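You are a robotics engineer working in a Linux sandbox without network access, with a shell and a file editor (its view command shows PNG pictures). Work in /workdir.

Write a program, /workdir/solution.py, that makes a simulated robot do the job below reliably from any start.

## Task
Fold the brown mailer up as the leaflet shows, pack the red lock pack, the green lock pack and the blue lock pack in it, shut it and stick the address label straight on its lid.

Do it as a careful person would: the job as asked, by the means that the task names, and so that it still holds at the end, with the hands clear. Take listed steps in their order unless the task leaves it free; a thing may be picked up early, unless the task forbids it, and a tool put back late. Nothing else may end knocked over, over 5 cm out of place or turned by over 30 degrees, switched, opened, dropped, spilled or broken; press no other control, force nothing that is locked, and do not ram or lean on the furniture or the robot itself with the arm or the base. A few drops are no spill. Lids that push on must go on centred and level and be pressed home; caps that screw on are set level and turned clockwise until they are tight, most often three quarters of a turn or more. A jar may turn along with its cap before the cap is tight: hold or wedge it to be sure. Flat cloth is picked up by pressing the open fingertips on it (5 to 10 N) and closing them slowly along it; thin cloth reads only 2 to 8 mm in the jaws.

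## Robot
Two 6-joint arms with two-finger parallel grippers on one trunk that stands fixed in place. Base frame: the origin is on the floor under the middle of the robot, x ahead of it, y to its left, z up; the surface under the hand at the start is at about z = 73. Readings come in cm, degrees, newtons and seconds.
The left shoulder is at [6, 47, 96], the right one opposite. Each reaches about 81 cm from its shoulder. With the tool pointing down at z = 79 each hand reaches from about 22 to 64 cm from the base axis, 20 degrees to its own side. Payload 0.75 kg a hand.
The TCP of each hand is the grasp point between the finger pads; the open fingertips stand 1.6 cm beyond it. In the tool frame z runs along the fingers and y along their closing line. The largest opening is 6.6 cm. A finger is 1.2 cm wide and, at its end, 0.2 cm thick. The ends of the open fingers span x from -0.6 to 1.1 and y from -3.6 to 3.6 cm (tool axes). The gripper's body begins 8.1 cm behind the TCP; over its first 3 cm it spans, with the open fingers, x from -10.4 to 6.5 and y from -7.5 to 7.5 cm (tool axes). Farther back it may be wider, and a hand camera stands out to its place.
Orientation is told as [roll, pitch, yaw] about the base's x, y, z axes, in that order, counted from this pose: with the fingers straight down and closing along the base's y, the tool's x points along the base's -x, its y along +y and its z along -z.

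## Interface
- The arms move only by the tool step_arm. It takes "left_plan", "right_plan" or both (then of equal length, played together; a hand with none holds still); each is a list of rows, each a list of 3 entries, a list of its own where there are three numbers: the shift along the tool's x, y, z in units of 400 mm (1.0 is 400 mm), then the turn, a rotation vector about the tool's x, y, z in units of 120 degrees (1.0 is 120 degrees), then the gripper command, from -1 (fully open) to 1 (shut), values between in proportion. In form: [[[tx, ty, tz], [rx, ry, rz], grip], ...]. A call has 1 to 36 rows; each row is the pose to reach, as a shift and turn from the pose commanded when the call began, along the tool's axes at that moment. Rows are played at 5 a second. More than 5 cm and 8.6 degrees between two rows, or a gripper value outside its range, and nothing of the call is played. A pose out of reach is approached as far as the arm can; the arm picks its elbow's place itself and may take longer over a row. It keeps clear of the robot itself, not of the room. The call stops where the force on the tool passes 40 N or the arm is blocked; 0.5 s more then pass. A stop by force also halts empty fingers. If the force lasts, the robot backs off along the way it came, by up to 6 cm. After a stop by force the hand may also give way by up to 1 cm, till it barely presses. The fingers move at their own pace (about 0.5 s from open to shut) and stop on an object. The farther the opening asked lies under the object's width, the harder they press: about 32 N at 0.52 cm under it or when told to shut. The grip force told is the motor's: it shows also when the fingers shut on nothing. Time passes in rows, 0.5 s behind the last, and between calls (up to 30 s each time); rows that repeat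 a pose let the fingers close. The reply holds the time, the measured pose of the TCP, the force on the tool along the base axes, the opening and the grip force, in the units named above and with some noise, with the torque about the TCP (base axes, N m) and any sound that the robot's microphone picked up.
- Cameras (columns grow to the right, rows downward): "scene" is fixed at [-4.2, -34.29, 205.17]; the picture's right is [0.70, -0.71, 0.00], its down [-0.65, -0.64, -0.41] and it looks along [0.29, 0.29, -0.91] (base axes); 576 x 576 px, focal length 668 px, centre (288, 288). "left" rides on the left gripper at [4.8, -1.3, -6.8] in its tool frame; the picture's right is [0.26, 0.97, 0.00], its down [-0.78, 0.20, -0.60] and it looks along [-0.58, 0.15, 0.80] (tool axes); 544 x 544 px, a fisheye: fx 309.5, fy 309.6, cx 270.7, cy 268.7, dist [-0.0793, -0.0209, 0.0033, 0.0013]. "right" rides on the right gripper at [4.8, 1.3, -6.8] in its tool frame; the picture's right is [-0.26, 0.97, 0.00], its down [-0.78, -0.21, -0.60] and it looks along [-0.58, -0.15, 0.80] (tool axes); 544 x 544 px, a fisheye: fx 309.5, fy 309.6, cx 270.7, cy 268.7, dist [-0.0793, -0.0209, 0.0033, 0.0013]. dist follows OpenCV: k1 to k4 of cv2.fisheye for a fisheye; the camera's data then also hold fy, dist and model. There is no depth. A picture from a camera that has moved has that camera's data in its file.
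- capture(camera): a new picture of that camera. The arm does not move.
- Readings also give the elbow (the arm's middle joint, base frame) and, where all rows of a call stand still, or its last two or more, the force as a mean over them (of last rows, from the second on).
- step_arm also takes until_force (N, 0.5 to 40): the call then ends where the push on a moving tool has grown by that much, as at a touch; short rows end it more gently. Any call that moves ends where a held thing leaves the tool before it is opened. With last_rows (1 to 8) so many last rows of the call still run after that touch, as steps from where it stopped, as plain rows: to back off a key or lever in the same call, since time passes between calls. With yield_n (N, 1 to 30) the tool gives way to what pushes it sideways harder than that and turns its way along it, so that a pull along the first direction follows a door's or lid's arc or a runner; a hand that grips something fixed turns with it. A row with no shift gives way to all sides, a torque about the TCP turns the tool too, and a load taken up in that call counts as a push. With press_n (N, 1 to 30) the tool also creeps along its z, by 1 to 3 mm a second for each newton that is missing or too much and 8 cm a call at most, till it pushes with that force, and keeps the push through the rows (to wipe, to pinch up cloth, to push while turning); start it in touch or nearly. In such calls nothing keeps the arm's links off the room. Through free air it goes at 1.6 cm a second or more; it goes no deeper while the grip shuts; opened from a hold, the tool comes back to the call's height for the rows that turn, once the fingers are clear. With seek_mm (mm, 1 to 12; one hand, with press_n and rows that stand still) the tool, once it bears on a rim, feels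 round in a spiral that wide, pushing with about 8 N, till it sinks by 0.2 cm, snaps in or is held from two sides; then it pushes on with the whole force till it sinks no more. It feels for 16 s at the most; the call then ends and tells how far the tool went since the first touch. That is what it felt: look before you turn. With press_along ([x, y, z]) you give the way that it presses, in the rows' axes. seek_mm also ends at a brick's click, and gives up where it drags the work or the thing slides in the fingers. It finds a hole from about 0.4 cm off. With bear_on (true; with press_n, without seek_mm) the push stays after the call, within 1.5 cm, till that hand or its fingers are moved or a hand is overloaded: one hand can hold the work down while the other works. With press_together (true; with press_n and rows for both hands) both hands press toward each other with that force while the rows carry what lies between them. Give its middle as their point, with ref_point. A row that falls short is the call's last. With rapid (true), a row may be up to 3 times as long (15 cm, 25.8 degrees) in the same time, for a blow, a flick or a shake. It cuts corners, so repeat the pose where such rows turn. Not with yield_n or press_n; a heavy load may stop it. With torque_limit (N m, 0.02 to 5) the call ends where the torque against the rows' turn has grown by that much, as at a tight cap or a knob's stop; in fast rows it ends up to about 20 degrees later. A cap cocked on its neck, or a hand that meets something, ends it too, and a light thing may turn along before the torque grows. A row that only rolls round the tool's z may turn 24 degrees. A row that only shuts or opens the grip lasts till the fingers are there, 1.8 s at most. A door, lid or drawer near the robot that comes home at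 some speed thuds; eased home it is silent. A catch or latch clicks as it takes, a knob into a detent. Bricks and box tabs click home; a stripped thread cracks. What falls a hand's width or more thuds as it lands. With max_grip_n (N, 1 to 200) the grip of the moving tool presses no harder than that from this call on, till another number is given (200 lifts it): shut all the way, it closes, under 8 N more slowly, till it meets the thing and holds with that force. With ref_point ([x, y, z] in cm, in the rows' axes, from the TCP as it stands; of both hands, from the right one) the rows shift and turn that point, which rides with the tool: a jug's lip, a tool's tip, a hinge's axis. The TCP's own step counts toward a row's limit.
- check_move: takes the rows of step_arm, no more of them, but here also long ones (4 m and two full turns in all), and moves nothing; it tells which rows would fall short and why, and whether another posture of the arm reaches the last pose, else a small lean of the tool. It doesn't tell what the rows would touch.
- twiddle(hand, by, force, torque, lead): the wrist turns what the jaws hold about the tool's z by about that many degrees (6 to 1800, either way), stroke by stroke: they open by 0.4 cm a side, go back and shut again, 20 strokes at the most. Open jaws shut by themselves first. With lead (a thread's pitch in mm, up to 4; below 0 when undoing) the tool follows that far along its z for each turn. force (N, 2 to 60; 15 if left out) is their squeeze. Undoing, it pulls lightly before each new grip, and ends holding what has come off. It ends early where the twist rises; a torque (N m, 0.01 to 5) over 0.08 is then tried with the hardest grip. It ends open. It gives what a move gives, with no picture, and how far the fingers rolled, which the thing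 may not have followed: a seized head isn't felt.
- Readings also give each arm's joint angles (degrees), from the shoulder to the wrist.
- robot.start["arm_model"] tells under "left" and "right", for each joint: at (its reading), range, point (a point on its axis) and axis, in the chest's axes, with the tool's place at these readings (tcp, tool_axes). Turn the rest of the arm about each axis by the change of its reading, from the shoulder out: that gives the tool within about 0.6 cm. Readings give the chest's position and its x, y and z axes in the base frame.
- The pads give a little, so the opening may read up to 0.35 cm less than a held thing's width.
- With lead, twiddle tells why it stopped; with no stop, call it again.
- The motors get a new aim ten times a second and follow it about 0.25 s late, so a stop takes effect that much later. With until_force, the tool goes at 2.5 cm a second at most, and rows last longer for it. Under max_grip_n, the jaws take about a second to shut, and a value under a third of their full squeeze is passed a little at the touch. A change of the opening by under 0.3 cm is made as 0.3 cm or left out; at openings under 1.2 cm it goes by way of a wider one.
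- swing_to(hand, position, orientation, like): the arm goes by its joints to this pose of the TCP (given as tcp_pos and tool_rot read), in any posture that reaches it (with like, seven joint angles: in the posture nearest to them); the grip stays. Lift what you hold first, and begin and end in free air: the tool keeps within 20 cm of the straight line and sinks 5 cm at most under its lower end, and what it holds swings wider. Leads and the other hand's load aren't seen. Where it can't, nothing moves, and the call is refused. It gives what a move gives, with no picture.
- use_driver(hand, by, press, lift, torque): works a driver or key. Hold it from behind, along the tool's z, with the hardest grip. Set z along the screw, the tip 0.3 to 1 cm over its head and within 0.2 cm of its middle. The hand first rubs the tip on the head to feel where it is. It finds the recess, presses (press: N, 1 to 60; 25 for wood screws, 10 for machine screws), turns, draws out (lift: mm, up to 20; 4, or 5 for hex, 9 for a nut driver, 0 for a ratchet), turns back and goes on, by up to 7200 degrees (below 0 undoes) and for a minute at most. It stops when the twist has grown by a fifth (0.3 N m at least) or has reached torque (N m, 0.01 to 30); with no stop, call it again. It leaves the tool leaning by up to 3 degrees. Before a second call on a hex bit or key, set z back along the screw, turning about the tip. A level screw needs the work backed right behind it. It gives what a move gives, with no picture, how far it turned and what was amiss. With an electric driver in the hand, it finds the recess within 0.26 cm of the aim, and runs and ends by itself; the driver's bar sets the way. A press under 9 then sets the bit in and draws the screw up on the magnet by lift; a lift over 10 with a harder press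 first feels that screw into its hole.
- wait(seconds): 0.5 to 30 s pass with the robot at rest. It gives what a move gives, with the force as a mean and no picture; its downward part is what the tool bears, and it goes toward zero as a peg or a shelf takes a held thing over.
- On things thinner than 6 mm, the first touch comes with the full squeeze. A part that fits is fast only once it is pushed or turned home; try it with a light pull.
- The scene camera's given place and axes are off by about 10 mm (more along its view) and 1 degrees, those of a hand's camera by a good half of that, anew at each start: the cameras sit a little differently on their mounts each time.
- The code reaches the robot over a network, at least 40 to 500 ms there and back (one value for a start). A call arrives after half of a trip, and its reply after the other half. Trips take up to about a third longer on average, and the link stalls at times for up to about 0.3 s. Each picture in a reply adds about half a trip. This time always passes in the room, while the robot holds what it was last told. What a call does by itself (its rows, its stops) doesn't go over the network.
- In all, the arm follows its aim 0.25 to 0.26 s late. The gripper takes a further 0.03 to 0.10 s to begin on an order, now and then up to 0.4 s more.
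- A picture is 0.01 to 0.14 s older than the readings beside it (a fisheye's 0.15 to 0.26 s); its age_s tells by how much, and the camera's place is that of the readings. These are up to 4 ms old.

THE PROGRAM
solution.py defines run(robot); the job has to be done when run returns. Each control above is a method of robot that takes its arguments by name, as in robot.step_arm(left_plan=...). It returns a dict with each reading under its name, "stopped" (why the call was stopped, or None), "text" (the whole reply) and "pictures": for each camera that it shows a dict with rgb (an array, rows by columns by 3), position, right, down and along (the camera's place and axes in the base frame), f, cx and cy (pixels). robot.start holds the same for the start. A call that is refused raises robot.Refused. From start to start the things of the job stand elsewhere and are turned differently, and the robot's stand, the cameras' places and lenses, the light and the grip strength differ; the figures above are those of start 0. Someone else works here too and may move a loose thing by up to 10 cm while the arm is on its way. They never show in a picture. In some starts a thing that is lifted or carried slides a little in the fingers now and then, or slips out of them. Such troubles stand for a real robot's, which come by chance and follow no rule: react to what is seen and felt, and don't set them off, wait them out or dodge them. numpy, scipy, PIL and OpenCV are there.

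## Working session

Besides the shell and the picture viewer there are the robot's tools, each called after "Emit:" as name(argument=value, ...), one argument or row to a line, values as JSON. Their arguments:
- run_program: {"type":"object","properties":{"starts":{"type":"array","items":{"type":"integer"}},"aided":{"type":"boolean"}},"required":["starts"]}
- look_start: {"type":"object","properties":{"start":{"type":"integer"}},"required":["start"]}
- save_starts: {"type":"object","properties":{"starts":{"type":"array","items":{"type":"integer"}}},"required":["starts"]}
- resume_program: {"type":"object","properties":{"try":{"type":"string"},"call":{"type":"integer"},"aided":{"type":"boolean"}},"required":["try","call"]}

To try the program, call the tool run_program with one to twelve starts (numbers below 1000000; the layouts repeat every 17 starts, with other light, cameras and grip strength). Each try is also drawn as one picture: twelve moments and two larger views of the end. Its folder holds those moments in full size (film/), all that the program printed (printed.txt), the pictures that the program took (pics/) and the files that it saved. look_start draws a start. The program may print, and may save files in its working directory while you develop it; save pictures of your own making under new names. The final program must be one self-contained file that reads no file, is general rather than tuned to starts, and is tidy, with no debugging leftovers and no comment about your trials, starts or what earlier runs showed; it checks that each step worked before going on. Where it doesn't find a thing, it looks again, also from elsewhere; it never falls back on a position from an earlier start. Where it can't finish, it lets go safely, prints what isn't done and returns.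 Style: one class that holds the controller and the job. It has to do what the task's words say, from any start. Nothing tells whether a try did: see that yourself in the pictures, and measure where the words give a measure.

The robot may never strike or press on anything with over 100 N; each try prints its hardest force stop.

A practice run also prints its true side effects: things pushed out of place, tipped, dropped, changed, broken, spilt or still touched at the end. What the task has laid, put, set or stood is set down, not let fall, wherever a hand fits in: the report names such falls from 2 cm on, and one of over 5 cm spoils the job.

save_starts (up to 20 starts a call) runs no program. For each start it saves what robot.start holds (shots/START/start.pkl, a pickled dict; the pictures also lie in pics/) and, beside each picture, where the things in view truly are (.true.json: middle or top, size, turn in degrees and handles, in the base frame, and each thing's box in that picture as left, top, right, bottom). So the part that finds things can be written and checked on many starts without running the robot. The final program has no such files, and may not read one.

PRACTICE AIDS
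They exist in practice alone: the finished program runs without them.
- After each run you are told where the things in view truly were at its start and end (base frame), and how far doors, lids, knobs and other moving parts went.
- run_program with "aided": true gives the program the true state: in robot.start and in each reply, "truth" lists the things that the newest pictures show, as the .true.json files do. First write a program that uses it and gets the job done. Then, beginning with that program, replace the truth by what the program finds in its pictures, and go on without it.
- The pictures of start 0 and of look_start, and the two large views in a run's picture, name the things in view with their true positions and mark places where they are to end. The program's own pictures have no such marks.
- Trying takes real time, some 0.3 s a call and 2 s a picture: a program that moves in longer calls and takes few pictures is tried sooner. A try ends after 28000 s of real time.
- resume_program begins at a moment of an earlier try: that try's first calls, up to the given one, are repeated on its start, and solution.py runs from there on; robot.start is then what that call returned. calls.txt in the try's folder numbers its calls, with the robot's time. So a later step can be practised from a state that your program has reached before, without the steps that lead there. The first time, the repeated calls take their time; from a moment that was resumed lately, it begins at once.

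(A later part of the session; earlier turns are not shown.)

```bash
cd /workdir && for s in 69 73; do echo "######## $s"; awk '/^== pack/{p=1} p' runs/100_start$s/out.txt | cut -c1-330 | head -90; done
```

```text
######## 69
== pack @408 t=838.2 15:46
  pic96 pinched: Lwing 7, lid -32, Lback ear 90, Ltop 78, back 89, Linner 101, Louter 90, Rtop 80 | box 32.1 1.3 73.2 1.0 tilt 0
  pic97 upright: Lwing 8, lid -2, Ltop 78, Lback ear 90, Linner 101, Louter 90, back 91, front 90 | box 31.9 1.4 73.2 1.0 tilt 0
   l tip [ 5.78  6.68 12.73] miss [-0.13  0.17 -0.21] F [ 7. -4.  3.] w 0.2
  pic98 : tuck 115, Lwing 8, lid 1, Ltop 78, Lback ear 90, Linner 101, Louter 90, back 91, Rtop 80 | box 31.8 1.5 73.1 0.0 tilt 0
   r tip [ 1.4  -1.4  16.23] miss [-0.22  0.38  0.42] F [-2. -5.  4.] w 0.0
  pic99 : Lwing 9, Rwing 14, lid -1, Ltop 78, tuck 61, Lback ear 90, Linner 101, Louter 90, Rtop 80, back 91 | box 31.7 1.6 73.1 0.0 tilt 0
  pic100 : Lwing 9, Rwing 105, lid -1, Ltop 78, Rtop 80, tuck 61, Lback ear 90, Rback ear 90, Linner 101, Rinner 99 | box 31.8 1.7 73.1 0.0 tilt 0
  pic101 : Rwing 172, Lwing 8, lid -2, tuck 61, Ltop 78, Rtop 80, Lback ear 90, Rback ear 90, Linner 101, Rinner 99 | box 32.1 1.7 73.1 1.0 tilt 0
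   r tip [ 5.69  4.09 12.88] miss [-0.21  0.1  -0.06] F [-9. -5.  3.] w 0.62
  pic102 : Rwing 172, Lwing 41, lid -1, tuck 61, Rtop 80, Ltop 78, Rback ear 90, Rinner 99, Lback ear 90, back 91 | box 32.2 1.8 73.2 1.0 tilt 0
  pic103 : Rwing 172, Lwing 122, lid -1, tuck 61, Ltop 78, Rtop 80, Lback ear 90, Rback ear 90, Linner 101, Louter 90 | box 32.2 1.8 73.2 1.0 tilt 0
  pic104 : Rwing 172, Lwing 172, lid -1, tuck 61, Rtop 80, Ltop 78, Rback ear 90, back 91, Lback ear 90, Rinner 99 | box 32.2 1.8 73.2 0.0 tilt 0
   l tip [ 5.87  4.24 12.72] miss [-0.03  0.03 -0.22] F [-6.  3.  1.] w 0.82
   edges 484 596
  look106 [32.1  1.9] 1.0 err [ 0.  -0.1  0. ] lid -10/-11 tuck 60/60 Lwing 81/80 Rwing 103/104
== crease_lid @444 t=904.9 15:48
  pic107 : front 90, tuck 61, Rwing 103, Rtop 80, lid 4, Ltop 80, Rinner 99, Lwing 81, Router 90, Linner 100 | box 32.0 2.0 73.1 1.0 tilt 0
   r tip [-6.16  0.12 10.11] miss [ 0.21 -0.11  0.11] F [0. 1. 4.] w 0.0
   edges 463 594
  look109 [32.1  1.9] 0.8 err [ 0.1 -0.1 -0.2] lid 5/4 tuck 62/61
  pic110 : front 90, Rtop 80, tuck 61, Rwing 103, lid 4, Ltop 81, Rinner 99, Lwing 81, Router 90, Linner 99 | box 32.0 2.0 73.1 1.0 tilt 0
   r tip [-6.15  0.07  9.81] miss [ 0.18 -0.07 -0.13] F [1. 1. 4.] w 0.0
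   edges 484 602
  look112 [32.  2.] 0.8 err [ 0.  -0.  -0.2] lid 5/4 tuck 61/61
  pic113 : front 90, Rtop 80, tuck 61, Rwing 103, lid 4, Ltop 82, Rinner 99, Lwing 81, Router 90, Linner 98 | box 32.0 2.0 73.1 1.0 tilt 0
   r tip [-6.12  0.12  9.86] miss [ 0.22 -0.11 -0.09] F [2. 1. 3.] w 0.0
   edges 470 600
  look115 [32.1  1.9] 0.8 err [ 0.1 -0.1 -0.2] lid 5/4 tuck 62/61
  pic116 : front 90, tuck 61, lid 4, Rtop 80, Rwing 103, Ltop 82, Lwing 81, Rinner 99, Router 90, Linner 97 | box 32.0 2.0 73.1 1.0 tilt 0
   r tip [-6.13 -0.07  9.92] miss [ 0.2   0.08 -0.02] F [1. 2. 4.] w 0.0
   edges 474 595
  look118 [32.1  2. ] 0.8 err [ 0.1 -0.  -0.2] lid 5/4 tuck 61/61
  pic119 : front 90, tuck 61, Rtop 80, Rwing 103, lid 4, Ltop 83, Rinner 99, Lwing 81, Router 90, Linner 97 | box 32.0 2.0 73.1 1.0 tilt 0
   r tip [-6.11  0.04  9.85] miss [ 0.23 -0.04 -0.1 ] F [2. 2. 4.] w 0.0
   edges 473 596
  look121 [32.   1.9] 0.8 err [ 0.  -0.1 -0.2] lid 5/4 tuck 61/61
  pic122 : front 90, tuck 61, Rtop 80, Rwing 103, lid 4, Ltop 83, Rinner 99, Lwing 81, Router 90, Linner 96 | box 32.0 2.0 73.1 1.0 tilt 0
   r tip [-6.17  0.16  9.9 ] miss [ 0.17 -0.15 -0.04] F [2. 1. 4.] w 0.0
   edges 475 600
  look124 [32.   1.9] 0.8 err [ 0.  -0.1 -0.2] lid 5/4 tuck 61/61
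  pic125 : front 90, tuck 61, Rtop 80, Rwing 103, lid 4, Ltop 83, Rinner 99, Lwing 81, Router 90, Linner 96 | box 32.0 2.0 73.1 1.0 tilt 0
   r tip [-6.09  0.04  9.89] miss [ 0.25 -0.03 -0.06] F [1. 3. 3.] w 0.0
   edges 469 596
  look127 [32.  2.] 0.7 err [ 0.  -0.  -0.3] lid 5/4 tuck 61/61
  pic128 : front 90, Rtop 80, tuck 61, Rwing 103, lid 4, Ltop 84, Rinner 99, Lwing 81, Router 90, Linner 96 | box 32.0 2.1 73.1 1.0 tilt 0
   r tip [-6.18  0.08  9.86] miss [ 0.15 -0.07 -0.08] F [0. 2. 4.] w 0.0
   edges 462 600
  look130 [32.  2.] 0.8 err [ 0.  -0.1 -0.2] lid 5/4 tuck 61/61
FailedError the lid does not stay shut
  pic133 : Lwing 81, Rwing 103, tuck 61, Ltop 84, Rtop 80, lid 4, Louter 90, Linner 96, Router 90, Rinner 99 | box 32.0 2.1 73.1 1.0 tilt 0
  pic136 : Lwing 81, Rwing 103, Ltop 84, tuck 61, Rtop 80, Louter 90, lid 4, Linner 96, Router 90, Rinner 99 | box 32.0 2.1 73.1 1.0 tilt 0
end @508 t=1032.5
######## 73
== pack @386 t=972.6 15:49
  pic90 pinched: Lwing 8, lid -35, Lback ear 90, Ltop 82, back 89, Linner 97, Louter 90, Rtop 80 | box 32.4 1.5 73.2 2.0 tilt 0
  pic91 upright: Lwing 9, lid -3, Ltop 82, Lback ear 90, Linner 97, Louter 90, back 91, front 90 | box 32.1 1.6 73.1 2.0 tilt 0
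   l tip [ 5.83  6.4  13.09] miss [-0.07 -0.11  0.15] F [ 5. -4.  6.] w 0.23
  pic92 : tuck 114, Lwing 7, lid 2, Ltop 82, Lback ear 90, Linner 97, Louter 90, back 91, Rtop 80 | box 32.6 1.6 73.2 1.0 tilt 0
   r tip [ 1.22 -1.58 16.19] miss [-0.39  0.55  0.38] F [-4. -7.  4.] w 0.0
  pic93 : Lwing 11, Rwing 15, lid -1, tuck 62, Ltop 82, Lback ear 90, Linner 97, Rtop 80, Louter 90, Rback ear 90 | box 32.2 1.9 73.2 -1.0 tilt 0
  pic94 : Rwing 108, Lwing 10, lid -1, tuck 62, Rtop 80, Ltop 82, Rback ear 90, Lback ear 90, Rinner 99, Router 90 | box 32.3 1.9 73.2 0.0 tilt 0
  pic95 : Rwing 172, Lwing 9, lid -1, tuck 62, Rtop 80, Ltop 82, Rback ear 90, Lback ear 90, Rinner 99, back 91 | box 32.6 1.9 73.1 1.0 tilt 0
   r tip [ 5.74  4.15 12.9 ] miss [-0.15  0.05 -0.05] F [-5. -3.  2.] w 0.68
  pic96 : Rwing 172, Lwing 39, lid -1, tuck 62, Rtop 80, Ltop 82, Rback ear 90, Rinner 99, back 91, Lback ear 90 | box 32.6 1.9 73.1 1.0 tilt 0
  pic97 : Rwing 172, Lwing 122, lid -1, tuck 62, Ltop 82, Rtop 80, Lback ear 90, Rback ear 90, Linner 97, Louter 90 | box 32.6 1.9 73.2 1.0 tilt 0
  pic98 : Rwing 172, Lwing 172, lid -2, tuck 62, Rtop 80, Ltop 82, Rback ear 90, back 91, Lback ear 90, Rinner 99 | box 32.7 1.9 73.1 0.0 tilt 0
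   l tip [ 5.95  4.23 12.67] miss [ 0.05  0.02 -0.27] F [-6.  4.  1.] w 0.84
   edges 521 617
  look100 [32.9  1.9] 0.3 err [ 0.1 -0.1 -0.7] lid -9/-10 tuck 62/62 Lwing 83/85 Rwing 103/104
== crease_lid @421 t=1056.4 15:52
  pic101 : tuck 74, lid 61, front 90, Rwing 103, Lwing 88, Rtop 80, Rfront ear 90, Ltop 82, Rinner 99, Router 90 | box 33.1 2.1 73.1 1.0 tilt 0
   r tip [-6.45 -0.08 10.08] miss [-0.12  0.07  0.14] F [2. 1. 4.] w 0.0
   edges 518 636
  look103 [33.3  1.9] 0.2 err [ 0.1 -0.1 -0.8] lid 30/29 tuck 62/62
  pic104 : lid 84, tuck 62, front 90, Rwing 103, Rtop 80, Rinner 99, Rfront ear 90, Lwing 89, Ltop 82, Router 90 | box 33.0 2.0 73.1 1.0 tilt 0
   r tip [-3.13  0.11  7.38] miss [ 0.13 -0.11  0.2 ] F [1. 1. 4.] w 0.0
   edges 417 459
  look106 [32.9  1.9] 0.1 err [ 0.  -0.  -0.9] lid 50/50 tuck 64/62
   l tip [2.41 0.24 9.82] miss [ 0.19  0.26 -0.16] F [-1.  0.  3.] w 6.27
   l tip [6.52 0.29 4.83] miss [ 0.19  0.26 -0.16] F [-1.  0.  3.] w 6.27
   r tip [-6.3  -0.2   7.41] miss [0.08 0.19 0.11] F [-5. -7.  4.] w 0.0
  pic107 : tuck 103, lid 52, front 90, Lwing 89, Rwing 103, Ltop 82, Louter 90, Rtop 80, Router 90 | box 33.2 2.0 73.2 1.0 tilt 0
   r tip [-5.04 -0.26 10.25] miss [0.18 0.25 0.21] F [-3.  1. -5.] w 0.0
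  pic108 : tuck 102, lid 55, front 90, Lwing 89, Ltop 82, Rwing 103, Louter 90, Rtop 80, Router 90 | box 33.1 1.9 73.1 1.0 tilt 0
  53.25905569862064 r tip [-4.57 -0.3   9.41] miss [-0.42  0.29  0.14] F [ 2. 12. -3.] w 0.0
   l tip [2.58 0.29 9.51] miss [ 0.55  0.33 -0.28] F [16. -8. -6.] w 6.27
  pic109 : tuck 113, lid 57, front 90, Lwing 89, Ltop 82, Rwing 103, Linner 97, Louter 90, Rtop 80, Router 90 | box 33.2 1.9 73.1 2.0 tilt 0
  60 r tip [-4.63 -0.1   8.07] miss [-0.21  0.1  -0.02] F [-2.  2.  4.] w 0.0
   l tip [2.24 0.25 9.19] miss [ 0.59  0.31 -0.12] F [13. -8. -4.] w 6.23
  pic110 : tuck 114, lid 63, front 90, Lwing 89, Rwing 103, Ltop 82, Louter 90, Rtop 80, Router 90 | box 33.3 1.8 73.1 2.0 tilt 0
  68 r tip [-4.88 -0.13  6.68] miss [-0.3   0.13 -0.  ] F [-3.  1.  3.] w 0.0
   l tip [2.02 0.35 8.66] miss [ 0.68  0.41 -0.01] F [14. -8. -5.] w 6.0
  pic111 : tuck 111, lid 70, front 90, Lwing 89, Ltop 82, Rwing 103, Louter 90, Rtop 80, Router 90 | box 33.4 1.9 73.1 2.0 tilt 0
   ?449 {'r platform': 0.4}
  pic112 : tuck 100, lid 77, front 90, Lwing 89, Ltop 82, Rwing 103, Louter 90, Rtop 80, Router 90 | box 32.6 1.6 73.1 2.0 tilt 0
   r tip [-3.46  0.24  6.27] miss [-0.15 -0.22 -0.42] F [-1. -4. 14.] w 0.0
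  pic113 : lid 91, tuck 88, front 90, Rwing 103, Rtop 80, Ltop 82, Lwing 89, Linner 97, Router 90, Louter 90 | box 32.2 1.6 73.1 3.0 tilt 0
   edges 331 398
  look115 [32.4  1.6] 1.9 err [ 0.2 -0.  -1.1] lid 84/91
== shut @459 t=1141.0 15:54
   edges 215 258
  look117 [39.8  0.6] 0.2 err 
   tilt 56 12
   label at [ 33.39 -33.98  81.14] 8.488083261445636
  pic120 : Ltop 82, Louter 90, Lwing 89, Linner 97, lid 92, back 91 | box 32.2 1.6 73.1 3.0 tilt 0
   label [33.9, -33.7, 80.5] -81.0 0 [80.4, 80.6] 3.88 lid [39.6, 0.7, 79.2] 91.5
   ?470 {'r platform': 0.2}
   ?471 {'r platform': 0.2}
   ?472 {'r platform': 0.2}
   ?473 {'r platform': 0.7}
   r tip [-8.05 34.55  7.6 ] miss [ 0.01  0.25 -0.01] F [-4. -3.  2.] w 3.88
  pic122 : Ltop 82, Louter 90, Lwing 89, Linner 97, lid 92, back 91 | box 32.2 1.6 73.1 3.0 tilt 0
   label [33.9, -33.7, 80.6] -81.0 0 [80.5, 80.6] 3.88 lid [39.6, 0.7, 79.2] 91.5
  pic124 : Ltop 82, Louter 90, Lwing 89, Linner 97, lid 92, back 91 | box 32.2 1.6 73.1 3.0 tilt 0
   label [34.5, -33.6, 82.1] -81.0 12 [80.5, 83.7] 0.0 lid [39.6, 0.7, 79.2] 91.5
   held (array([1.  , 0.31, 0.23]), array([-1.1 , -0.12, -0.64]))
  pic127 : lid 92, Rtop 80, front 90, tuck 88, Rwing 103, Rinner 99, Rfront ear 90, Router 90, Ltop 82, back 91, Lwing 89, Linner 97, Louter 90 | box 39.6 0.7 73.1 1.0 tilt 0
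   label [41.1, -1.5, 83.6] -89.0 37 [80.9, 86.3] 0.0 lid [39.6, 0.7, 79.2] 91.5
  pic129 : front 90, tuck 88, lid 92, Rwing 103, Rtop 80, Rfront ear 90, Rinner 99, Router 90, back 91, Lwing 89, Ltop 82, Linner 97, Louter 90 | box 39.6 0.8 73.1 1.0 tilt 0
   label [39.7, -1.8, 80.1] -88.0 5 [79.3, 80.9] 0.0 lid [39.6, 0.8, 79.2] 91.5
   ?492 {'r platform': 0.7}
  pic131 : Rtop 80, Ltop 82, Router 90, Rinner 99, Rwing 103, Louter 90, Lwing 89, Linner 97, lid 92, back 91, tuck 88, front 90 | box 39.6 0.9 73.1 1.0 tilt 0
   label [39.5, -1.7, 79.4] -89.0 2 [79.3, 79.6] 6.61 lid [39.6, 0.9, 79.2] 91.5
   stuck [ 0.02 -2.26  6.87] -0.33077226185054426
  pic135 : lid 92, Ltop 82, Lwing 89, Linner 97, Louter 90, Lfront ear 90, tuck 88, back 91, front 90, Rtop 80, Rwing 103, Rinner 99, Router 90 | box 39.7 0.7 73.1 1.0 tilt 0
   label [39.6, -1.9, 79.4] -89.0 2 [79.2, 79.6] 6.61 lid [39.7, 0.7, 79.2] 91.5
== stick_label @509 t=1247.2 15:57
  pic138 : Rtop 80, Ltop 82, Router 90, Rinner 99, Rwing 103, Louter 90, Lwing 89, Linner 97, Lfront ear 90, lid 92, back 91, tuck 88, front 90 | box 39.7 0.7 73.1 1.0 tilt 0
end @512 t=1247.2
```

```bash
cd /workdir && for d in runs/09[5-9]_* runs/100_*; do l=$(grep -E 'look.*Lwing [0-9]+/[0-9]+ Rwing' $d/out.txt | head -2 | sed 's/.*lid/lid/' | tr '\n' '|'); [ -n "$l" ] && echo "$(basename $d) $l $(grep -c 'does not stay shut' $d/out.txt)"; done; cat src/10_motion.py
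```

```text
095_start19 lid -8/-9 tuck 59/58 Lwing 82/82 Rwing 99/104| 1
095_start22 lid -2/-2 tuck 23/22 Lwing 84/86 Rwing 102/104| 0
095_start29 lid -8/-8 tuck 61/60 Lwing 88/84 Rwing 101/104| 1
097_start42 lid -10/None tuck 62/62 Lwing 95/94 Rwing 93/104| 0
097_start48 lid -10/-10 tuck 59/59 Lwing 92/90 Rwing 101/104| 0
098_start49 lid -9/-10 tuck 65/64 Lwing 85/88 Rwing 101/104| 1
099_start40 lid -9/-9 tuck 63/63 Lwing 86/90 Rwing 104/104| 0
099_start41 lid -10/None tuck 62/62 Lwing 87/94 Rwing 106/104| 0
099_start45 lid -10/-11 tuck 62/62 Lwing 89/92 Rwing 106/104| 0
099_start47 lid -10/None tuck 61/61 Lwing 83/86 Rwing 101/104| 0
099_start49 lid -10/-11 tuck 57/55 Lwing 87/86 Rwing 102/104| 0
099_start55 lid -10/None tuck 60/60 Lwing 90/95 Rwing 102/104| 0
099_start59 lid -9/None tuck 58/59 Lwing 81/78 Rwing 100/104| 1
099_start63 lid -10/None tuck 62/60 Lwing 93/93 Rwing 103/104| 0
099_start65 lid -10/-11 tuck 61/62 Lwing 89/91 Rwing 105/104| 0
100_start68 lid -9/None tuck 63/62 Lwing 86/90 Rwing 104/104| 0
100_start69 lid -10/-11 tuck 60/60 Lwing 81/80 Rwing 103/104| 1
100_start70 lid -10/-11 tuck 60/60 Lwing 81/81 Rwing 100/104| 1
100_start73 lid -9/-10 tuck 62/62 Lwing 83/85 Rwing 103/104| 0
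100_start75 lid -9/-10 tuck 61/62 Lwing 80/82 Rwing 105/104| 0
100_start77 lid -9/-10 tuck 62/62 Lwing 81/81 Rwing 103/104| 1
100_start84 lid -13/-13 tuck 63/62 Lwing 94/95 Rwing 77/104| 0
class MailerJob:
    """Drives the two arms through the job and watches the work with the hand cameras."""

    def __init__(self, robot):
        self.robot = robot
        self.now = robot.start
        self.chain, self.mount, self.sent, self.aim, self.width = {}, {}, {}, {}, {}
        self.offset = {hand: np.zeros(6) for hand in SIDE}  # true joint angles less the read ones
        self.sag = {hand: 0.2 * np.eye(6)[1] for hand in SIDE}  # where the joints rest beside their command
        self.slack = {hand: np.zeros(6) for hand in SIDE}  # the side of its play each joint is driven on
        self.force = {hand: np.zeros(3) for hand in SIDE}  # what each fingertip is meant to push with
        self.bend = {hand: np.zeros(6) for hand in SIDE}  # how far that force bends the joints
        self.mount_error = {hand: frame() for hand in SIDE}
        self.grey = {}
        self.box = on_table(28, 0, 0)
        self.fold = dict.fromkeys(NAMES, 0.0)
        self.line = 0.0  # the y on which the mailer is worked on
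        self.leftmost = 0.0  # the greatest y on which a pack is known to have the table under it
        self.packs = {}
        self.label = None  # its pose on the feeder
        self.swing = frame()  # how the right hand is turned aside about the fingertip that holds the label
        self.clicks = 0
        self.prepare_blank()
        for hand in SIDE:
            self.chain[hand] = self.read_chain(robot.start['arm_model'][hand])
            self.mount[hand] = inverse(self.read_pose(hand)) @ self.camera_pose(robot.start['pictures'][hand])
            self.width[hand] = OPEN
            self.sent[hand] = self.read_pose(hand)
            self.aim[hand] = self.joints(hand)

    # ------------------------------------------------------------------ arms

    def read_chain(self, model):
        axes = unit(np.array(model['axis'])[JOINTS])
        chest = np.array(self.now['chest position'])
        tool = Rotation.from_matrix(np.array(model['tool_axes']).T).as_matrix()
        return dict(zero=np.array(model['at'])[JOINTS], limits=np.array(model['range'])[JOINTS],
                    points=np.array(model['point'])[JOINTS] + chest, axes=axes,
                    cross=np.array([np.cross(np.eye(3), axis) for axis in axes]),
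                    tool=frame(tool, np.array(model['tcp']) + chest))

    def forward(self, hand, joints, jacobian=False):
        chain = self.chain[hand]
        rotation, origin, points, axes = np.eye(3), np.zeros(3), [], []
        for point, axis, cross, angle in zip(chain['points'], chain['axes'], chain['cross'], joints - chain['zero']):
            points.append(rotation @ point + origin)
            axes.append(rotation @ axis)
            step = np.eye(3) + sin(angle) * cross + (1 - cos(angle)) * cross @ cross
            origin = origin + rotation @ (point - step @ point)
            rotation = rotation @ step
        pose = frame(rotation, origin) @ chain['tool']
        if not jacobian:
            return pose
        return pose, np.vstack([np.cross(axes, pose[:3, 3] - np.array(points)).T, np.transpose(axes)])

    def solve(self, hand, goal, joints=None):
        """Joint angles for a tool pose, as near to it as the arm gets with its elbow and wrist bent the usual way."""
        limits = self.chain[hand]['limits']
        low = np.maximum(limits[:, 0] + 2, [-180, -180, 12, -160, 12, -180]) + self.offset[hand]
        high = np.minimum(limits[:, 1] - 1.5, [180, 180, 180, 160, 180, 180]) + self.offset[hand]
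        if joints is None:
            joints = np.array([45, 25, 85, 0, 70, 45.0])
            twist = (inverse(self.forward(hand, joints)) @ goal)[:2, :2]
            spin = np.degrees(np.arctan2(twist[1, 0] - twist[0, 1], np.trace(twist)))
            joints[5] += spin * np.sign(self.chain[hand]['axes'][5] @ self.chain[hand]['tool'][:3, 2])
            tries = [self.solve(hand, goal, np.clip(joints + [0, 0, 0, 0, 0, lap], low, high))
                     for lap in (0, -360, 360) if abs(joints[5] + lap) < 260]
            return min(tries, key=lambda joints: np.dot(apart(self.forward(hand, joints), goal), [5, 1]))
        weight = np.array([1, 1, 1, 12, 12, 12])
        for _ in range(40):
            pose, jacobian = self.forward(hand, joints, True)
            miss = np.r_[goal[:3, 3] - pose[:3, 3], np.radians(turn_of(goal[:3, :3] @ pose[:3, :3].T))] * weight
            jacobian = jacobian * weight[:, None]
            pull = jacobian.T @ miss
            jacobian[:, ((joints <= low) & (pull < 0)) | ((joints >= high) & (pull > 0))] = 0
            step = np.degrees(np.linalg.solve(jacobian.T @ jacobian + 0.3 * np.eye(6), jacobian.T @ miss))
            joints = np.clip(joints + step * min(1, 15 / (np.abs(step).max() + 1e-9)), low, high)
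            if np.abs(step).max() < 0.01:
                break
        return joints

    def route(self, hand, way):
        """The waypoints, with more between them where a wide turn has to follow the wrist's own joints."""
        last, joints, route = (self.aimed(hand), self.width[hand]), self.aim[hand] + self.offset[hand], []
        for pose, width, force in way:
            goal = self.solve(hand, pose)
            count = int(np.abs(goal - joints)[3:].max() / 21) + 1
            for share in np.arange(1, count) / count:
                turned = self.forward(hand, joints + share * (goal - joints))[:3, :3]
                route.append((frame(turned, between(last[0], pose, share)[:3, 3]), last[1] + share * (width - last[1]), force))
            route.append((pose, width, force))
            last, joints = (pose, width), goal
        return route

    def read_pose(self, hand):
        return frame(tool_axes(self.now[hand + '_tool_rot']), self.now[hand + '_tcp_pos'])

    def joints(self, hand, pose=None):
        """The joint angles as read, refined by the finer reading of the tool's pose."""
        goal = self.read_pose(hand) if pose is None else pose
        joints = np.array(self.now[hand + '_joint angles'])[JOINTS]
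        weight = np.array([1, 1, 1, 20, 20, 20])
        for _ in range(4):
            pose, jacobian = self.forward(hand, joints, True)
            miss = np.r_[goal[:3, 3] - pose[:3, 3], np.radians(turn_of(goal[:3, :3] @ pose[:3, :3].T))] * weight
            jacobian = jacobian * weight[:, None]
            joints = joints + np.degrees(np.linalg.solve(jacobian.T @ jacobian + np.eye(6), jacobian.T @ miss))
        return joints

    def tool(self, hand):
        """Where the tool truly is."""
        return self.forward(hand, self.joints(hand) + self.offset[hand])

    def aimed(self, hand):
        """Where the tool was last meant to be."""
        return self.forward(hand, self.aim[hand] + self.offset[hand])

    def move(self, left=None, right=None, pace=3.0, touching=False, rest=0, **options):
        """Take the hands through their waypoints, each (pose, opening, force); False if that was cut short.

        In free air the way starts from the measured pose, and what is missed at its end
        corrects the estimate of the sag.
        """
        ways = {hand: way if isinstance(way, list) else [way]
                for hand, way in (('left', left), ('right', right)) if way is not None}
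        if not touching:
            self.restart(ways)
            ways = {hand: self.route(hand, way) for hand, way in ways.items()}
        last = {hand: (self.aimed(hand), self.width[hand], self.force[hand]) for hand in ways}
        rows = []
        for index in range(max(map(len, ways.values()))):
            goal = {hand: way[min(index, len(way) - 1)] for hand, way in ways.items()}
            gaps = np.array([[*apart(last[hand][0], goal[hand][0]), np.linalg.norm(goal[hand][2] - last[hand][2])]
                             for hand in ways])
            count = max(1, int(np.ceil((gaps / [pace, min(7.0, 6 * pace), 4.0]).max() - 0.02)))
            for share in np.arange(1, count + 1) / count:
                rows.append({})
                for hand in ways:
                    width, force = (a + share * (b - a) for a, b in zip(last[hand][1:], goal[hand][1:]))
                    rows[-1][hand] = self.lead(hand, between(last[hand][0], goal[hand][0], share), force), width
            last = goal
        done = self.play(rows + rows[-1:] * rest, **options)
        if not done:
            holding = {hand: (self.aimed(hand), self.width[hand], 0.8 * self.force[hand])
                       for hand in SIDE if hand not in ways and self.force[hand].any()}
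            self.restart(SIDE)
            if holding:
                self.move(**holding, touching=True)
        elif not touching:
            for hand in ways:
                miss = np.clip(self.joints(hand) - self.aim[hand], -1, 1)
                self.sag[hand] = np.clip(self.sag[hand] + 0.25 * miss * np.abs(self.slack[hand]), -2, 2)
        return done

    def restart(self, hands):
        for hand in hands:
            self.aim[hand], self.force[hand], self.bend[hand] = self.joints(hand), np.zeros(3), np.zeros(6)

    def lead(self, hand, pose, force):
        """The command that brings the tool from its last aim to this true pose, pushing with this force.

        The joints are led by what the force bends them and by their friction's play.
        """
        joints = self.solve(hand, pose, self.aim[hand] + self.offset[hand]) - self.offset[hand]
        bend = self.forward(hand, joints, True)[1].T @ np.r_[force, np.cross(1.6 * pose[:3, 2], force)] / STIFFNESS
        step = joints + bend - self.aim[hand] - self.bend[hand]
        self.slack[hand] = np.clip(self.slack[hand] + step / 0.1, -1, 1)
        self.aim[hand], self.force[hand], self.bend[hand] = joints, force, bend
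        lever = np.linalg.norm((pose[:3, 3] - 12 * pose[:3, 2] - self.chain[hand]['points'][1])[:2]) / 50
        shoulder = np.eye(6)[1] * (lever - 0.8)  # the shoulder sags and sticks more, the farther the arm reaches
        return self.forward(hand, joints + bend - self.sag[hand] - shoulder + (PLAY + 0.55 * shoulder) * self.slack[hand])

    def play(self, rows, resume=3, **options):
        """Send rows of {hand: (command, opening)}, split to the limits of step_arm; False if they were cut short.

        Card that slides between the jaws stops a call as a lost thing does, so the rows go on after such a stop.
        """
        last, steps = {hand: self.sent[hand] for hand in rows[0]}, []
        for row in rows:
            gaps = np.array([apart(last[hand], row[hand][0]) for hand in row])
            count = max(1, int(np.ceil((gaps / [4.8, 8.4]).max())))
            steps += [{hand: (between(last[hand], pose, (k + 1) / count), width) for hand, (pose, width) in row.items()}
                      for k in range(count)]
            last = {hand: row[hand][0] for hand in row}
        idle = {hand: (self.sent[hand], self.width[hand]) for hand in SIDE if hand not in last}
        for first in range(0, len(steps), 36):
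            part, plans = steps[first:first + 36], {}
            for hand in last:
                shifts = [(inverse(self.sent[hand]) @ row[hand][0], row[hand][1]) for row in part]
                plans[hand + '_plan'] = [[(shift[:3, 3] / 40).tolist(), (turn_of(shift[:3, :3]) / 120).tolist(),
                                          float(np.clip(1 - 2 * width / OPEN, -1, 1))] for shift, width in shifts]
            self.now = self.robot.step_arm(**plans, **options)
            self.clicks += self.now['text'].count('click')
            for hand in last:
                self.sent[hand], self.width[hand] = part[-1][hand]
                if f'{hand} hand out of reach' in self.now['text']:
                    self.restart([hand])
                    self.sent[hand] = self.lead(hand, self.tool(hand), np.zeros(3))
            if self.now['stopped']:  # a stop takes the commands of both hands back to where they are
                self.sent = {hand: self.read_pose(hand) for hand in SIDE}
            lost = re.search(r'in row (\d+).*left the tool', self.now['text'])
            if lost and resume:
                rest = steps[first + int(lost[1]) - 1:]
                return (not idle or self.play([idle], resume - 1)) and self.play(rest, resume - 1, **options)
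            if self.now['stopped'] or 'out of reach' in self.now['text']:
                return False
        return True

    def go(self, left=None, right=None, within=0.25, **options):
        """Move through free air, then take up what the hands still miss."""
        ways = {hand: way if isinstance(way, list) else [way]
                for hand, way in (('left', left), ('right', right)) if way is not None}
        done = self.move(**ways, **options)
        for _ in range(2):
            off = {hand: way[-1] for hand, way in ways.items() if apart(self.tool(hand), self.aimed(hand))[0] > within}
            if done and off:
                done = self.move(**off)
        return done

    def grip(self, hand, width, **options):
        self.play([{hand: (self.sent[hand], width)}] * 3, **options)

    def tip(self, hand, point, angles, width=0.0, finger=0, place=None, force=(0, 0, 0)):
        """The waypoint that puts a fingertip on a point of the box frame (Y toward this hand's side).

        The angles are the wrist's lean toward its own side, its lean ahead and its spin. Finger -1
        is the one on the hand's own side at no spin, 1 the other, 0 the middle between them.
        """
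        s = -SIDE[hand]
        rotation = Rotation.from_euler('XYZ', np.multiply(angles, [s, 1, s]), degrees=True).as_matrix() @ DOWN
        end = [0.25, s * finger * (width / 2 + 0.1), 1.6]
        pose = frame(rotation, np.array(point, float) * [1, -s, 1] - rotation @ end)
        place = self.box if place is None else place
        return place @ pose, width, place[:3, :3] @ np.multiply(force, [1, -s, 1])

    def tip_at(self, hand, finger=0):
        """Where that fingertip is, in the same terms."""
        s = -SIDE[hand]
        end = [0.25, s * finger * (self.now[hand + '_width'] / 2 + 0.1), 1.6]
        return carry(inverse(self.box) @ self.tool(hand), end) * [1, -s, 1]

    def shifted(self, hand, shift, width=None, force=(0, 0, 0)):
        """The waypoint that lies this far, in base axes, from the last aim."""
        return frame(None, shift) @ self.aimed(hand), self.width[hand] if width is None else width, np.array(force, float)
```

```bash
cd /workdir && cat src/00_head.py src/50_fold.py
```

```text
"""Fold the brown mailer, pack the three lock packs, shut it and label it.

Lengths are in cm and angles in degrees. A pose is a 4 x 4 matrix. The box frame lies
on the table under the middle of the mailer's base, with X toward the lid and Y to the
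left. Hand poses in it are written for either hand alike, with Y toward that hand's side.
"""
import re
from itertools import islice

import cv2
import numpy as np
from scipy.ndimage import binary_dilation, gaussian_filter, map_coordinates
from scipy.optimize import least_squares
from scipy.spatial import ConvexHull
from scipy.spatial.transform import Rotation

SIDE = {'left': 1, 'right': -1}
OTHER = {'left': 'right', 'right': 'left'}
TABLE = 73.0
CARD = 0.3
OPEN = 6.6
PACK = np.array([7.2, 4.8, 2.0])
LABEL = np.array([9.0, 6.0, 0.0])
FEEDER = np.array([12.0, 12.0, 7.5])
PLATFORM = np.array([18.0, 83.7])  # the x and z of the upper front edge of the robot's own platform
COLOURS = ('red', 'green', 'blue')
JOINTS = [0, 1, 3, 4, 5, 6]
PLAY = np.array([0.14, 0.76, 0.48, 0.15, 0.2, 0.13])  # how far friction lets each joint trail
STIFFNESS = np.array([130, 500, 500, 140, 140, 60])  # of each joint, in N cm a degree
TIPS = np.array([[0.77, 3.4, 1.6], [0.77, -3.4, 1.6]])  # corners of the open fingers, in the tool frame
DOWN = np.diag([-1.0, 1.0, -1.0])
UP = np.array([0.0, 0.0, 1.0])


def turn(vector):
    return Rotation.from_rotvec(np.array(vector, float), degrees=True).as_matrix()


def turn_of(rotation):
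    return Rotation.from_matrix(rotation).as_rotvec(degrees=True)


def tool_axes(angles):
    return Rotation.from_euler('xyz', angles, degrees=True).as_matrix() @ DOWN


def frame(rotation=None, origin=(0, 0, 0)):
    pose = np.eye(4)
    if rotation is not None:
        pose[:3, :3] = rotation
    pose[:3, 3] = origin
    return pose


def on_table(x, y, yaw):
    return frame(turn([0, 0, yaw]), [x, y, TABLE])


FLOOR = on_table(0, 0, 0)


def heading(pose):
    return np.degrees(np.arctan2(pose[1, 0], pose[0, 0]))


def inverse(pose):
    return frame(pose[:3, :3].T, -pose[:3, :3].T @ pose[:3, 3])


def carry(pose, points):
    return np.asarray(points, float) @ pose[:3, :3].T + pose[:3, 3]


def unit(vectors):
    vectors = np.asarray(vectors, float)
    return vectors / (np.linalg.norm(vectors, axis=-1, keepdims=True) + 1e-12)


def between(a, b, share):
    swing = turn(share * turn_of(a[:3, :3].T @ b[:3, :3]))
    return frame(a[:3, :3] @ swing, a[:3, 3] + share * (b[:3, 3] - a[:3, 3]))


def apart(a, b):
    """Distance and angle between two poses."""
    return np.linalg.norm(a[:3, 3] - b[:3, 3]), np.linalg.norm(turn_of(a[:3, :3].T @ b[:3, :3]))


def sin(angle):
    return np.sin(np.radians(angle))


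def cos(angle):
    return np.cos(np.radians(angle))


def corners(size):
    """The corners of a block that stands on the origin."""
    return np.array([[x, y, z] for x in (-0.5, 0.5) for y in (-0.5, 0.5) for z in (0, 1)]) * size


def outside(outline, points):
    """How far each point lies outside the convex hull of an outline in the plane (below 0: inside)."""
    sides = ConvexHull(outline[:, :2]).equations
    return (points[..., :2] @ sides[:, :2].T + sides[:, 2]).max(-1)


def blank_panels():
    """The flat blank. Each panel: parent, crease's distance, outward direction, outline."""
    def both(half):
        return half + [(x, -y) for x, y in half[::-1]]

    ear = [(6.3, 9), (6.3, 14.2), (6.6, 14.45), (10.55, 14.45), (11.95, 12.1), (12.1, 9)]
    wing = [(12.5, 8.2), (13.1, 10), (14.2, 11.35), (15.6, 12.45), (17.5, 13.6), (21.1, 13.6), (23.05, 8.2)]
    inner = [(-5.7, 16.3), (-5.5, 22.55), (-4.3, 22.55), (-4.1, 22.85), (-2.2, 22.85), (-1.9, 22.55)]
    inner += [(-x, y) for x, y in inner[::-1]]
    panels = {
        'base': (None, 0, (0, 0), both([(-5.9, 9.33), (5.9, 9.33)])),
        'front': ('base', 5.9, (-1, 0), both([(-11.0, 0.01), (-12.2, 1.3), (-12.2, 9), (-5.9, 9)])),
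        'back': ('base', 5.9, (1, 0), both([(5.9, 9), (12.2, 9)])),
        'lid': ('back', 12.2, (1, 0), both([(12.2, 8.2), (23.7, 8.2)])),
        'tuck': ('lid', 23.7, (1, 0), both([(23.7, 7.75), (27.4, 7.75), (28.8, 7.2), (29.35, 5.8)])),
    }
    for side, s in SIDE.items():
        for name, parent, crease, outline in (
                ('front ear', 'front', 9.0, [(-x, y) for x, y in ear]),
                ('back ear', 'back', 9.0, ear),
                ('wing', 'lid', 8.2, wing),
                ('outer', 'base', 9.33, [(-6.05, 9.33), (-6.05, 15.64), (6.05, 15.64), (6.05, 9.33)]),
                ('top', f'{side} outer', 15.64, [(-6.05, 15.64), (-5.7, 16.3), (5.7, 16.3), (6.05, 15.64)]),
                ('inner', f'{side} top', 16.3, inner)):
            panels[f'{side} {name}'] = (parent, crease, (0, s), [(x, s * y) for x, y in outline])
    return panels


PANELS = blank_panels()
NAMES = list(PANELS)
Failed = RuntimeError  # a step could not be done



    # ------------------------------------------------------------------ folding

    def spot(self, name, point, **angles):
        """Where in the box frame a point of a panel of the flat blank is, with some creases at other angles."""
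        return carry(self.panel_poses(frame(), {**self.fold, **angles})[NAMES.index(name)], point)

    def catch_edge(self, hand, place, edge, length, squeeze, pitch=0, spin=0, gap=0.6):
        """Close one fingertip against a free edge while the other presses on the card; whether it grips.

        In the frame of this place the flap points toward the hand's own side.
        """
        def at(roll, height, press=0.0, push=0.0):
            point = [edge[0], edge[1] + gap - OPEN / 2, height + 0.55 * abs(sin(pitch))]
            return self.tip(hand, point, [roll, pitch, spin], OPEN, place=place, force=[0, -push, -press])

        self.go(**{hand: [at(0, 5), at(0, 1.4)]})
        self.move(**{hand: [at(0, CARD), at(0, CARD, 10)]}, pace=0.7, touching=True)
        card = self.tip_at(hand, cos(spin))[2]
        self.move(**{hand: at(5, CARD, 10)}, touching=True)
        roll = np.clip(np.degrees((card - self.tip_at(hand, -cos(spin))[2] - 0.06) / (OPEN + 0.2)), -1, 4)
        self.move(**{hand: at(roll, CARD / 2, 16, 3)}, touching=True)
        self.play([{hand: (self.sent[hand], length - 1.8)}], max_grip_n=squeeze)
        say('   catch',squeeze,self.now[hand+'_width'],self.now[hand+'_grasp_force'],round(roll,1))
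        return self.now[hand + '_width'] > length - 1.3

    def roll_up(self, hand, place, edge, length, most, **grasp):
        """Catch a flap's edge, roll it up as far as the arm reaches and let it go."""
        caught = self.catch_edge(hand, place, edge, length, **grasp)
        start, width, force = self.aimed(hand), self.width[hand], self.force[hand]
        pivot = carry(place, [edge[0], SIDE[hand] * (edge[1] - length - 0.2), CARD / 2])

        def at(angle):
            rotation = turn(SIDE[hand] * angle * place[:3, 0])
            return frame(rotation, pivot - rotation @ pivot) @ start

        angle = caught * next((angle for angle in range(most, 20, -3) if self.strain(hand, at(angle)) < 0.3), 20)
        if caught:
            steps = (1, 2, 3.5, 6, *np.linspace(10, angle, angle // 4))
            self.move(**{hand: [(at(step), width, force) for step in steps]}, touching=True, rest=4)
            caught = self.now[hand + '_width'] > width + 0.4
        say('   roll',angle,caught,self.now[hand + '_width'])
        self.move(**{hand: [(at(angle), OPEN, share * force) for share in (0.3, 0)]}, touching=True, max_grip_n=200)
        self.move(**{hand: [self.shifted(hand, 3 * UP), (frame(None, 7 * UP) @ start, OPEN, np.zeros(3))]}, touching=True)
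        return angle * caught

    def fork(self, angle, point, width=OPEN):
        """The left hand's waypoint with its lower fingertip on a point of the lid, the back wall being at this angle."""
        spin = np.interp(angle + self.fold['lid'], [0, 36, 150], [0, 40, 93])
        return self.tip('left', self.spot('lid', point, back=angle), [58, 0, spin], width, finger=-1)

    def open_flap(self, hand, name, least, yaw, edge, length, most, squeeze=7, **grasp):
        """Roll a flap up by its edge till it stays open far enough for a finger; after a slip the grip is changed."""
        slips = 0
        for _ in range(10):
            if self.fold[name] > least:
                return
            angle = self.roll_up(hand, self.box @ frame(turn([0, 0, yaw])), edge, length, round(most - 0.7 * max(0, self.fold[name])),
                                 squeeze=squeeze + (0, 1, -1, 2)[slips % 4], **grasp)
            slips += not angle
            self.fold[name] = max(self.fold[name], 0.5 * (self.fold[name] + angle - 13))
            self.park(hand)
            self.look({name: 8, 'back': 4})
        raise Failed(f'the {name} flap could not be lifted off the table')

    def swing_back_wall(self, peak):
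        """Push the back wall up to an angle with a finger behind the lid."""
        rest = self.fold['back']
        if rest < 15:
            x = 19.3
            self.go(left=[self.fork(0, [x, 16.5, z]) for z in (5, 0.7)])
            way = [self.fork(angle, [x, y, 0.45]) for angle, y in ((0, 14.5), (0, 9.0), (3, 8.4), (8, 7.6), (16, 7))]
        else:
            x = 18.2
            self.go(left=[self.fork(rest, [x, 17, z]) for z in (2, -2.0)])
            way = [self.fork(rest, [x, 8.5, -2.0])]
        way += [self.fork(angle, [x, 7, 0]) for angle in (*np.arange(max(30, rest + 5), peak, 8), peak)]
        self.move(left=way, pace=1.2, touching=True)

    def leave_lid(self, start, rest):
        """Let the back wall swing back to its rest and draw the fingers out sideways."""
        way = [self.fork(angle, [18.5, 7, 0]) for angle in np.arange(start, rest - 15, -8)]
        self.move(left=way + [self.fork(rest - 15, [18.5, 18, 0])], pace=2.0, touching=True)
        self.fold['back'] = rest

    def bear_down(self, wall, press=0.0):
        """The left hand's waypoint that holds the back wall at this angle and pushes along the pinched lid."""
        slope = np.interp(wall, [92, 128, 150, 156, 166], [92, 74, 88, 92, 101])
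        along = self.box[:3, :3] @ [cos(slope), 0, sin(slope)]
        return self.lid_pinch(wall, slope - wall, 0.3)[0], 0.0, -press * along

    def lid_pinch(self, wall, lid, width):
        """The left hand's waypoint with its far pad flat on the back of the lid."""
        place = self.box @ frame(turn([0, 90 - wall - lid, 0]), self.spot('back', [12.2, 0, CARD / 2], back=wall))
        return self.tip('left', [CARD / 2 + 0.1, 7, 6], [54, 0, 90], width, -1, place)

    def set_back_wall(self, peak):
        """Overbend the back wall by pressing the lid down on it, edge on, and give the crease time to set."""
        def reached():
            return min(range(100, 180), key=lambda wall: apart(self.bear_down(wall)[0], self.tool('left'))[0])

        self.swing_back_wall(88)
        self.move(left=[self.lid_pinch(92, 0, width) for width in (5, 0.3)], pace=1.0, touching=True)
        self.grip('left', 0)
        self.where('left'); self.peek('left')
        self.move(left=[self.bear_down(wall, (wall - 98) / 4) for wall in range(98, 140, 8)], pace=0.4, touching=True)
        self.move(left=self.bear_down(148, 12), pace=0.4, touching=True)
        press = 16
        for force in np.linspace(30, 37, 16):
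            done = self.move(left=self.bear_down(min(reached() + 4, peak + 3), press), pace=0.4, touching=True, rest=2)
            say('   bear',round(press,1),reached(),self.now['left_contact_force'])
            if reached() >= peak:
                break
            press = min(29, press + np.clip(0.6 * (force - np.linalg.norm(self.now['left_contact_force'])), -3, 3) if done else press - 3)
        self.now = self.robot.wait(seconds=14)
        self.peek('left')
        self.move(left=[(self.lid_pinch(wall, 95 - wall, 0.3)[0], 0.0, np.zeros(3)) for wall in (154, 145)], pace=1.0, touching=True)
        self.move(left=[self.lid_pinch(118, -26, 2.5), self.lid_pinch(100, -30, 5)], pace=1.5, touching=True)
        self.fold.update({'back': 94, 'lid': -27, 'left back ear': -35, 'right back ear': -35})
        self.move(left=[self.fork(self.fold['back'], [18.5, y, -2]) for y in (7, 18)], pace=2.0, touching=True)

    def front_hook(self, angle, reach, drop=0.0, width=2.0):
        """The right hand's waypoint with its near fingertip behind the front wall."""
        point = [3.2, 5.9 + reach * cos(angle), CARD / 2 + reach * sin(angle) - drop]
        lean = np.interp(angle, [20, 60, 150], [2, 14, 8])
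        return self.tip('right', point, [lean, 17, 0], width, -1, self.box @ frame(turn([0, 0, -90])))

    def sweep_front_wall(self, peak=146):
        """Hook the front wall's edge, push it over and give the crease time to set."""
        def hook(angles):
            return [self.front_hook(angle, 5.0, width=3.0) for angle in angles]

        rest = self.fold['front']
        if rest < 45:
            drop = min(1.3, 6.3 * sin(rest) - 0.6)
            self.go(right=[self.front_hook(rest, 7.0, down, OPEN) for down in (-4, drop + 0.7 * sin(rest))])
            self.play([{'right': (self.sent['right'], 3.0)}], max_grip_n=4)
            width = self.now['right_width']
            way = [self.front_hook(angle, 7.1 - (OPEN - width) / 2, drop - 0.6 * max(0, sin(angle) - sin(rest)), width)
                   for angle in np.arange(rest + 2, 58, 5)]
            self.move(right=[(pose, 3.0, force) for pose, _, force in way], pace=0.8, touching=True)
            self.where('right',-1); self.peek('right')
        else:
            self.go(right=[self.front_hook(rest - 20, 6.0, down, 5) for down in (-5, 0)])
        self.move(right=hook(np.linspace(72, peak - 6, 8)), pace=1.0, touching=True, max_grip_n=200)
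        aim = peak
        for _ in range(5):
            self.move(right=hook([aim]), pace=1.0, touching=True)
            x, _, z = self.tip_at('right', -1)
            short = peak - np.degrees(np.arctan2(z - CARD / 2, -x - 5.9))
            say('   front',round(aim),round(short,1),self.now['right_contact_force'])
            if short < 1.5:
                break
            aim = min(peak + 18, aim + short)
        self.now = self.robot.wait(seconds=18)
        self.peek('right')
        self.move(right=hook(np.linspace(aim, 70, 7)) + [self.front_hook(70, 5, -6, 3.0)], pace=1.5, touching=True)
        self.fold.update({'front': 0.6 * peak, 'left front ear': -15, 'right front ear': -15})

    def ear_push(self, hand, wall, angle, lift=0.0):
        """The waypoint with the shut fingertips on the outside of an ear.

        The left ears are pushed low, to spare the walls, which nothing holds up yet.
        """
        name, back, low = f'{hand} {wall} ear', wall == 'back', hand == 'left'
        ahead = np.interp(angle, [-45, 0, 15, 70, 130], [0, 12, 14, -16, -20] if back else [-6, -12, -12, -6, -4])
        leans = [44, 46, 48] if low else [46, 30, 18] if back else [18, 18, 18]
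        lean, height, reach = (np.interp(angle, [15, 80, 130], values)
                               for values in (leans, [7.4, 8.6, 8.2] if low else [8, 9.6, 9.8], [13.5, 13.1, 13.0]))
        upright = np.interp(angle, [-10, 15, 80], [self.fold[wall], 97, 94]) if low else 90
        point = self.spot(name, [height if back else -height, SIDE[hand] * reach, -0.3], **{wall: upright, name: max(angle, -40)})
        point[0] += np.sign(point[0]) * max(0, -40 - angle) / 10
        return self.tip(hand, point * [1, SIDE[hand], 1] + lift * np.array([0, sin(lean), cos(lean)]), [lean, ahead, 0])

    def sweep_ear(self, hand, wall, peak):
        """Push an ear in, past its place."""
        name = f'{hand} {wall} ear'
        start = self.fold[name] - 25
        self.move(**{hand: [self.ear_push(hand, wall, start, lift) for lift in (8, 0)]})
        self.move(**{hand: [self.ear_push(hand, wall, angle) for angle in np.linspace(start + 16, peak, 13)]},
                  pace=1.2, touching=True, rest=8)
        self.peek(OTHER[hand],hand)
        self.move(**{hand: [self.ear_push(hand, wall, angle, lift) for angle, lift in ((100, 0), (70, 0.5), (60, 8))]},
                  touching=True)
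        self.fold[name] = 0.56 * peak

    def side_touch(self, hand, y, z, lean, width, finger):
        """The waypoint with a fingertip here in the cross-section of this hand's side wall."""
        return self.tip(hand, [-0.8, y, z], [lean, np.interp(lean, [0, 25], [-14, -8]), 0], width, finger)

    def straddle(self, height, width, press=0):
        """The right hand's waypoint with one finger on the base and the other outside the front wall."""
        return self.tip('right', [-2.3, 5, height], [19, 3, -90], width, 1, force=-press * UP)

    def wall_pinch(self, height, width, place=None, press=0):
        """The left hand's waypoint astride the finished left wall."""
        return self.tip('left', [-2, 9, height], [0, -15, 0], width, place=place, force=-press * UP)

    def grasp_box(self):
        """Take hold of the finished left wall."""
        for _ in range(3):
            self.go(left=[self.wall_pinch(height, 4.5) for height in (11, 7.5)])
            if self.move(left=self.wall_pinch(1.6, 4.5), pace=1.5):
                self.move(left=self.wall_pinch(1.6, 0), touching=True, rest=3)
                if 0.5 < self.now['left_width'] < 1.3:
                    return
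            self.move(left=[self.shifted('left', z * UP, 4.5) for z in (0.1, 10)], touching=True)
            self.park()
            self.look()
        raise Failed('the box could not be taken hold of')

    def shift_box(self, goal):
        """Slide the box to a place by its left wall, which stays in the hand."""
        self.move(left=[self.wall_pinch(1.6, 0, between(self.box, goal, share), 3) for share in (0, 0.5, 1)],
                  pace=1.5, touching=True, rest=1)
        self.box = goal

    def put_box(self, goal):
        """Slide the box to a place and let go of its wall."""
        self.shift_box(goal)
        self.move(left=[self.wall_pinch(height, 3) for height in (1.6, 1.6, 1.6, 10)], touching=True)
        self.park()
        self.look({'lid': 5})

    def right_side_place(self):
        """A place for the box where the right hand gets at its side, within reach and clear of the feeder."""
        def cost(place):
            poses = [place @ touch for touch in touches]
            cramped = max(self.strain('right', pose) for pose in poses) + self.strain('left', place @ hold)
            near = max(0, 2.0 - min(self.feeder_gap(pose) for pose in poses[:2]))
            return 5 * cramped + 3 * near + abs(heading(place)) / 12 + abs(place[0, 3] - 37) / 6 + abs(place[1, 3] - 6) / 8

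        touches = [inverse(self.box) @ self.side_touch('right', *point)[0] for point in (
            (24.6, 1, 52, OPEN, -1), (20, 1, 52, OPEN, -1), (5.6, 6.7, -10, 0.4, 1), (8.5, 1.2, 0, 0.9, 1), (9, 8.3, 30, OPEN, -1))]
        hold = inverse(self.box) @ self.wall_pinch(1.6, 0)[0]
        return min((on_table(x, y, yaw) for x in (33, 36, 39) for y in range(2, 14, 2) for yaw in (0, 12)), key=cost)

    def roll_side(self, hand):
        """Raise a side wall, fold its inner half over the ears and pinch it flat against them; whether it lies flat."""
        def follow(points, pace=1.0):
            done = self.move(**{hand: [self.side_touch(hand, *point) for point in points]}, pace=pace, touching=True, rest=1)
            self.where(hand,points[-1][-1],np.round(points[-1][:2],1))
            return done

        self.clicks = 0
        if self.fold[f'{hand} outer'] < 25:
            self.go(**{hand: [self.side_touch(hand, 24.6, z, 52, OPEN, -1) for z in (6, 0.75)]})
            arc = [(9.33 + 8.15 * cos(angle), CARD / 2 + 8.15 * sin(angle), np.interp(angle, [10, 90], [52, 30]), OPEN, -1)
                   for angle in (12, 24, 38, 52, 66, 80, 93)]
            follow([(17.6, 0.6, 52, OPEN, -1)] + arc + [(y, z, 30, OPEN, -1) for y, z in ((8.0, 7.7), (7.4, 7.2), (6.9, 6.7))])
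            self.peek(hand)
            follow([(6.7, 6.7, 25, 0.4, -1)], 0.4)
            follow([(5.8, 6.7, -6, 0.4, 1)])
            follow([(5.7, 6.7, -12, 2.5, 1), (5.6, 6.7, -11, OPEN, 1)], 0.3)
            follow([(5.4, 5.6, 10, OPEN, 1), (5.3, 4.8, 3, 4.6, 1)], 0.8)
        else:  # it has sprung back: a push close to the top of the wall bends the first of the two creases further
            arc = [(9.33 + 5.4 * cos(angle), CARD / 2 + 5.4 * sin(angle), np.interp(angle, [40, 86], [52, 25]), OPEN, -1)
                   for angle in np.linspace(self.fold[f'{hand} outer'] - 18, 86, 5)]
            self.go(**{hand: [self.side_touch(hand, arc[0][0] + off, arc[0][1] + off, *arc[0][2:]) for off in (5, 0)]})
            follow(arc + [(9.5, 5.6, 35, 2.2, -1)])
            self.peek(hand)
            follow([(9.5, 4.9, 22, 2.0, -1), (9.5, 4.3, 12, 2.0, -1)], 0.2)
        self.peek(hand)
        if hand == 'left':
            self.move(right=self.straddle(CARD, 4.3, 14), touching=True, rest=1)
        down, pinch = [(5.9, 3.6, 0, 3.7, 1), (6.9, 2.2, 0, 2.8, 1), (7.3, 1.3, 0, 2.6, 1)], [(8.95, 1.6, 0, 0, 0)]
        if (follow(down, 0.6) or follow(down[1:], 0.6)) and self.tip_at(hand)[2] < 2.6 and not follow(pinch, 0.15):
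            follow(pinch, 0.15)
        flat = 0.6 < self.now[hand + '_width'] < 1.15
        self.peek(hand)
        if not flat:
            self.move(**{hand: [self.side_touch(hand, y, z, lean, OPEN, 1)
                                for y, z, lean in ((5.4, 5.6, 10), (6, 7, 15), (10, 11, 30), (12, 15, 30))]}, pace=1.2, touching=True)
        return flat

    def latch(self, hand):
        """Stroke down the pinched side wall, with a light grip that grows, till both its tabs have clicked into the base."""
        def at(height, width, press=0):
            return *self.side_touch(hand, 9, height, 0, width, 0)[:2], -press * UP

        for squeeze in (7, 10, 13, 16, 16):
            if self.clicks > 1:
                break
            self.move(**{hand: [at(height, 1.7) for height in (1.6, 1.6, 1.6, 3)]}, pace=1.0, touching=True)
            self.move(**{hand: at(3, 0)}, touching=True, rest=5, max_grip_n=squeeze)
            self.move(**{hand: [at(2.5, 0, 8), at(0.9, 0, 8)]}, pace=0.4, touching=True, rest=1)
            self.where(hand,0,f'latch {squeeze}'); self.peek(hand)
        self.move(**{hand: [at(height, 3.5) for height in (1.2, 1.2, 1.2, 10)]}, touching=True, max_grip_n=200)
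```

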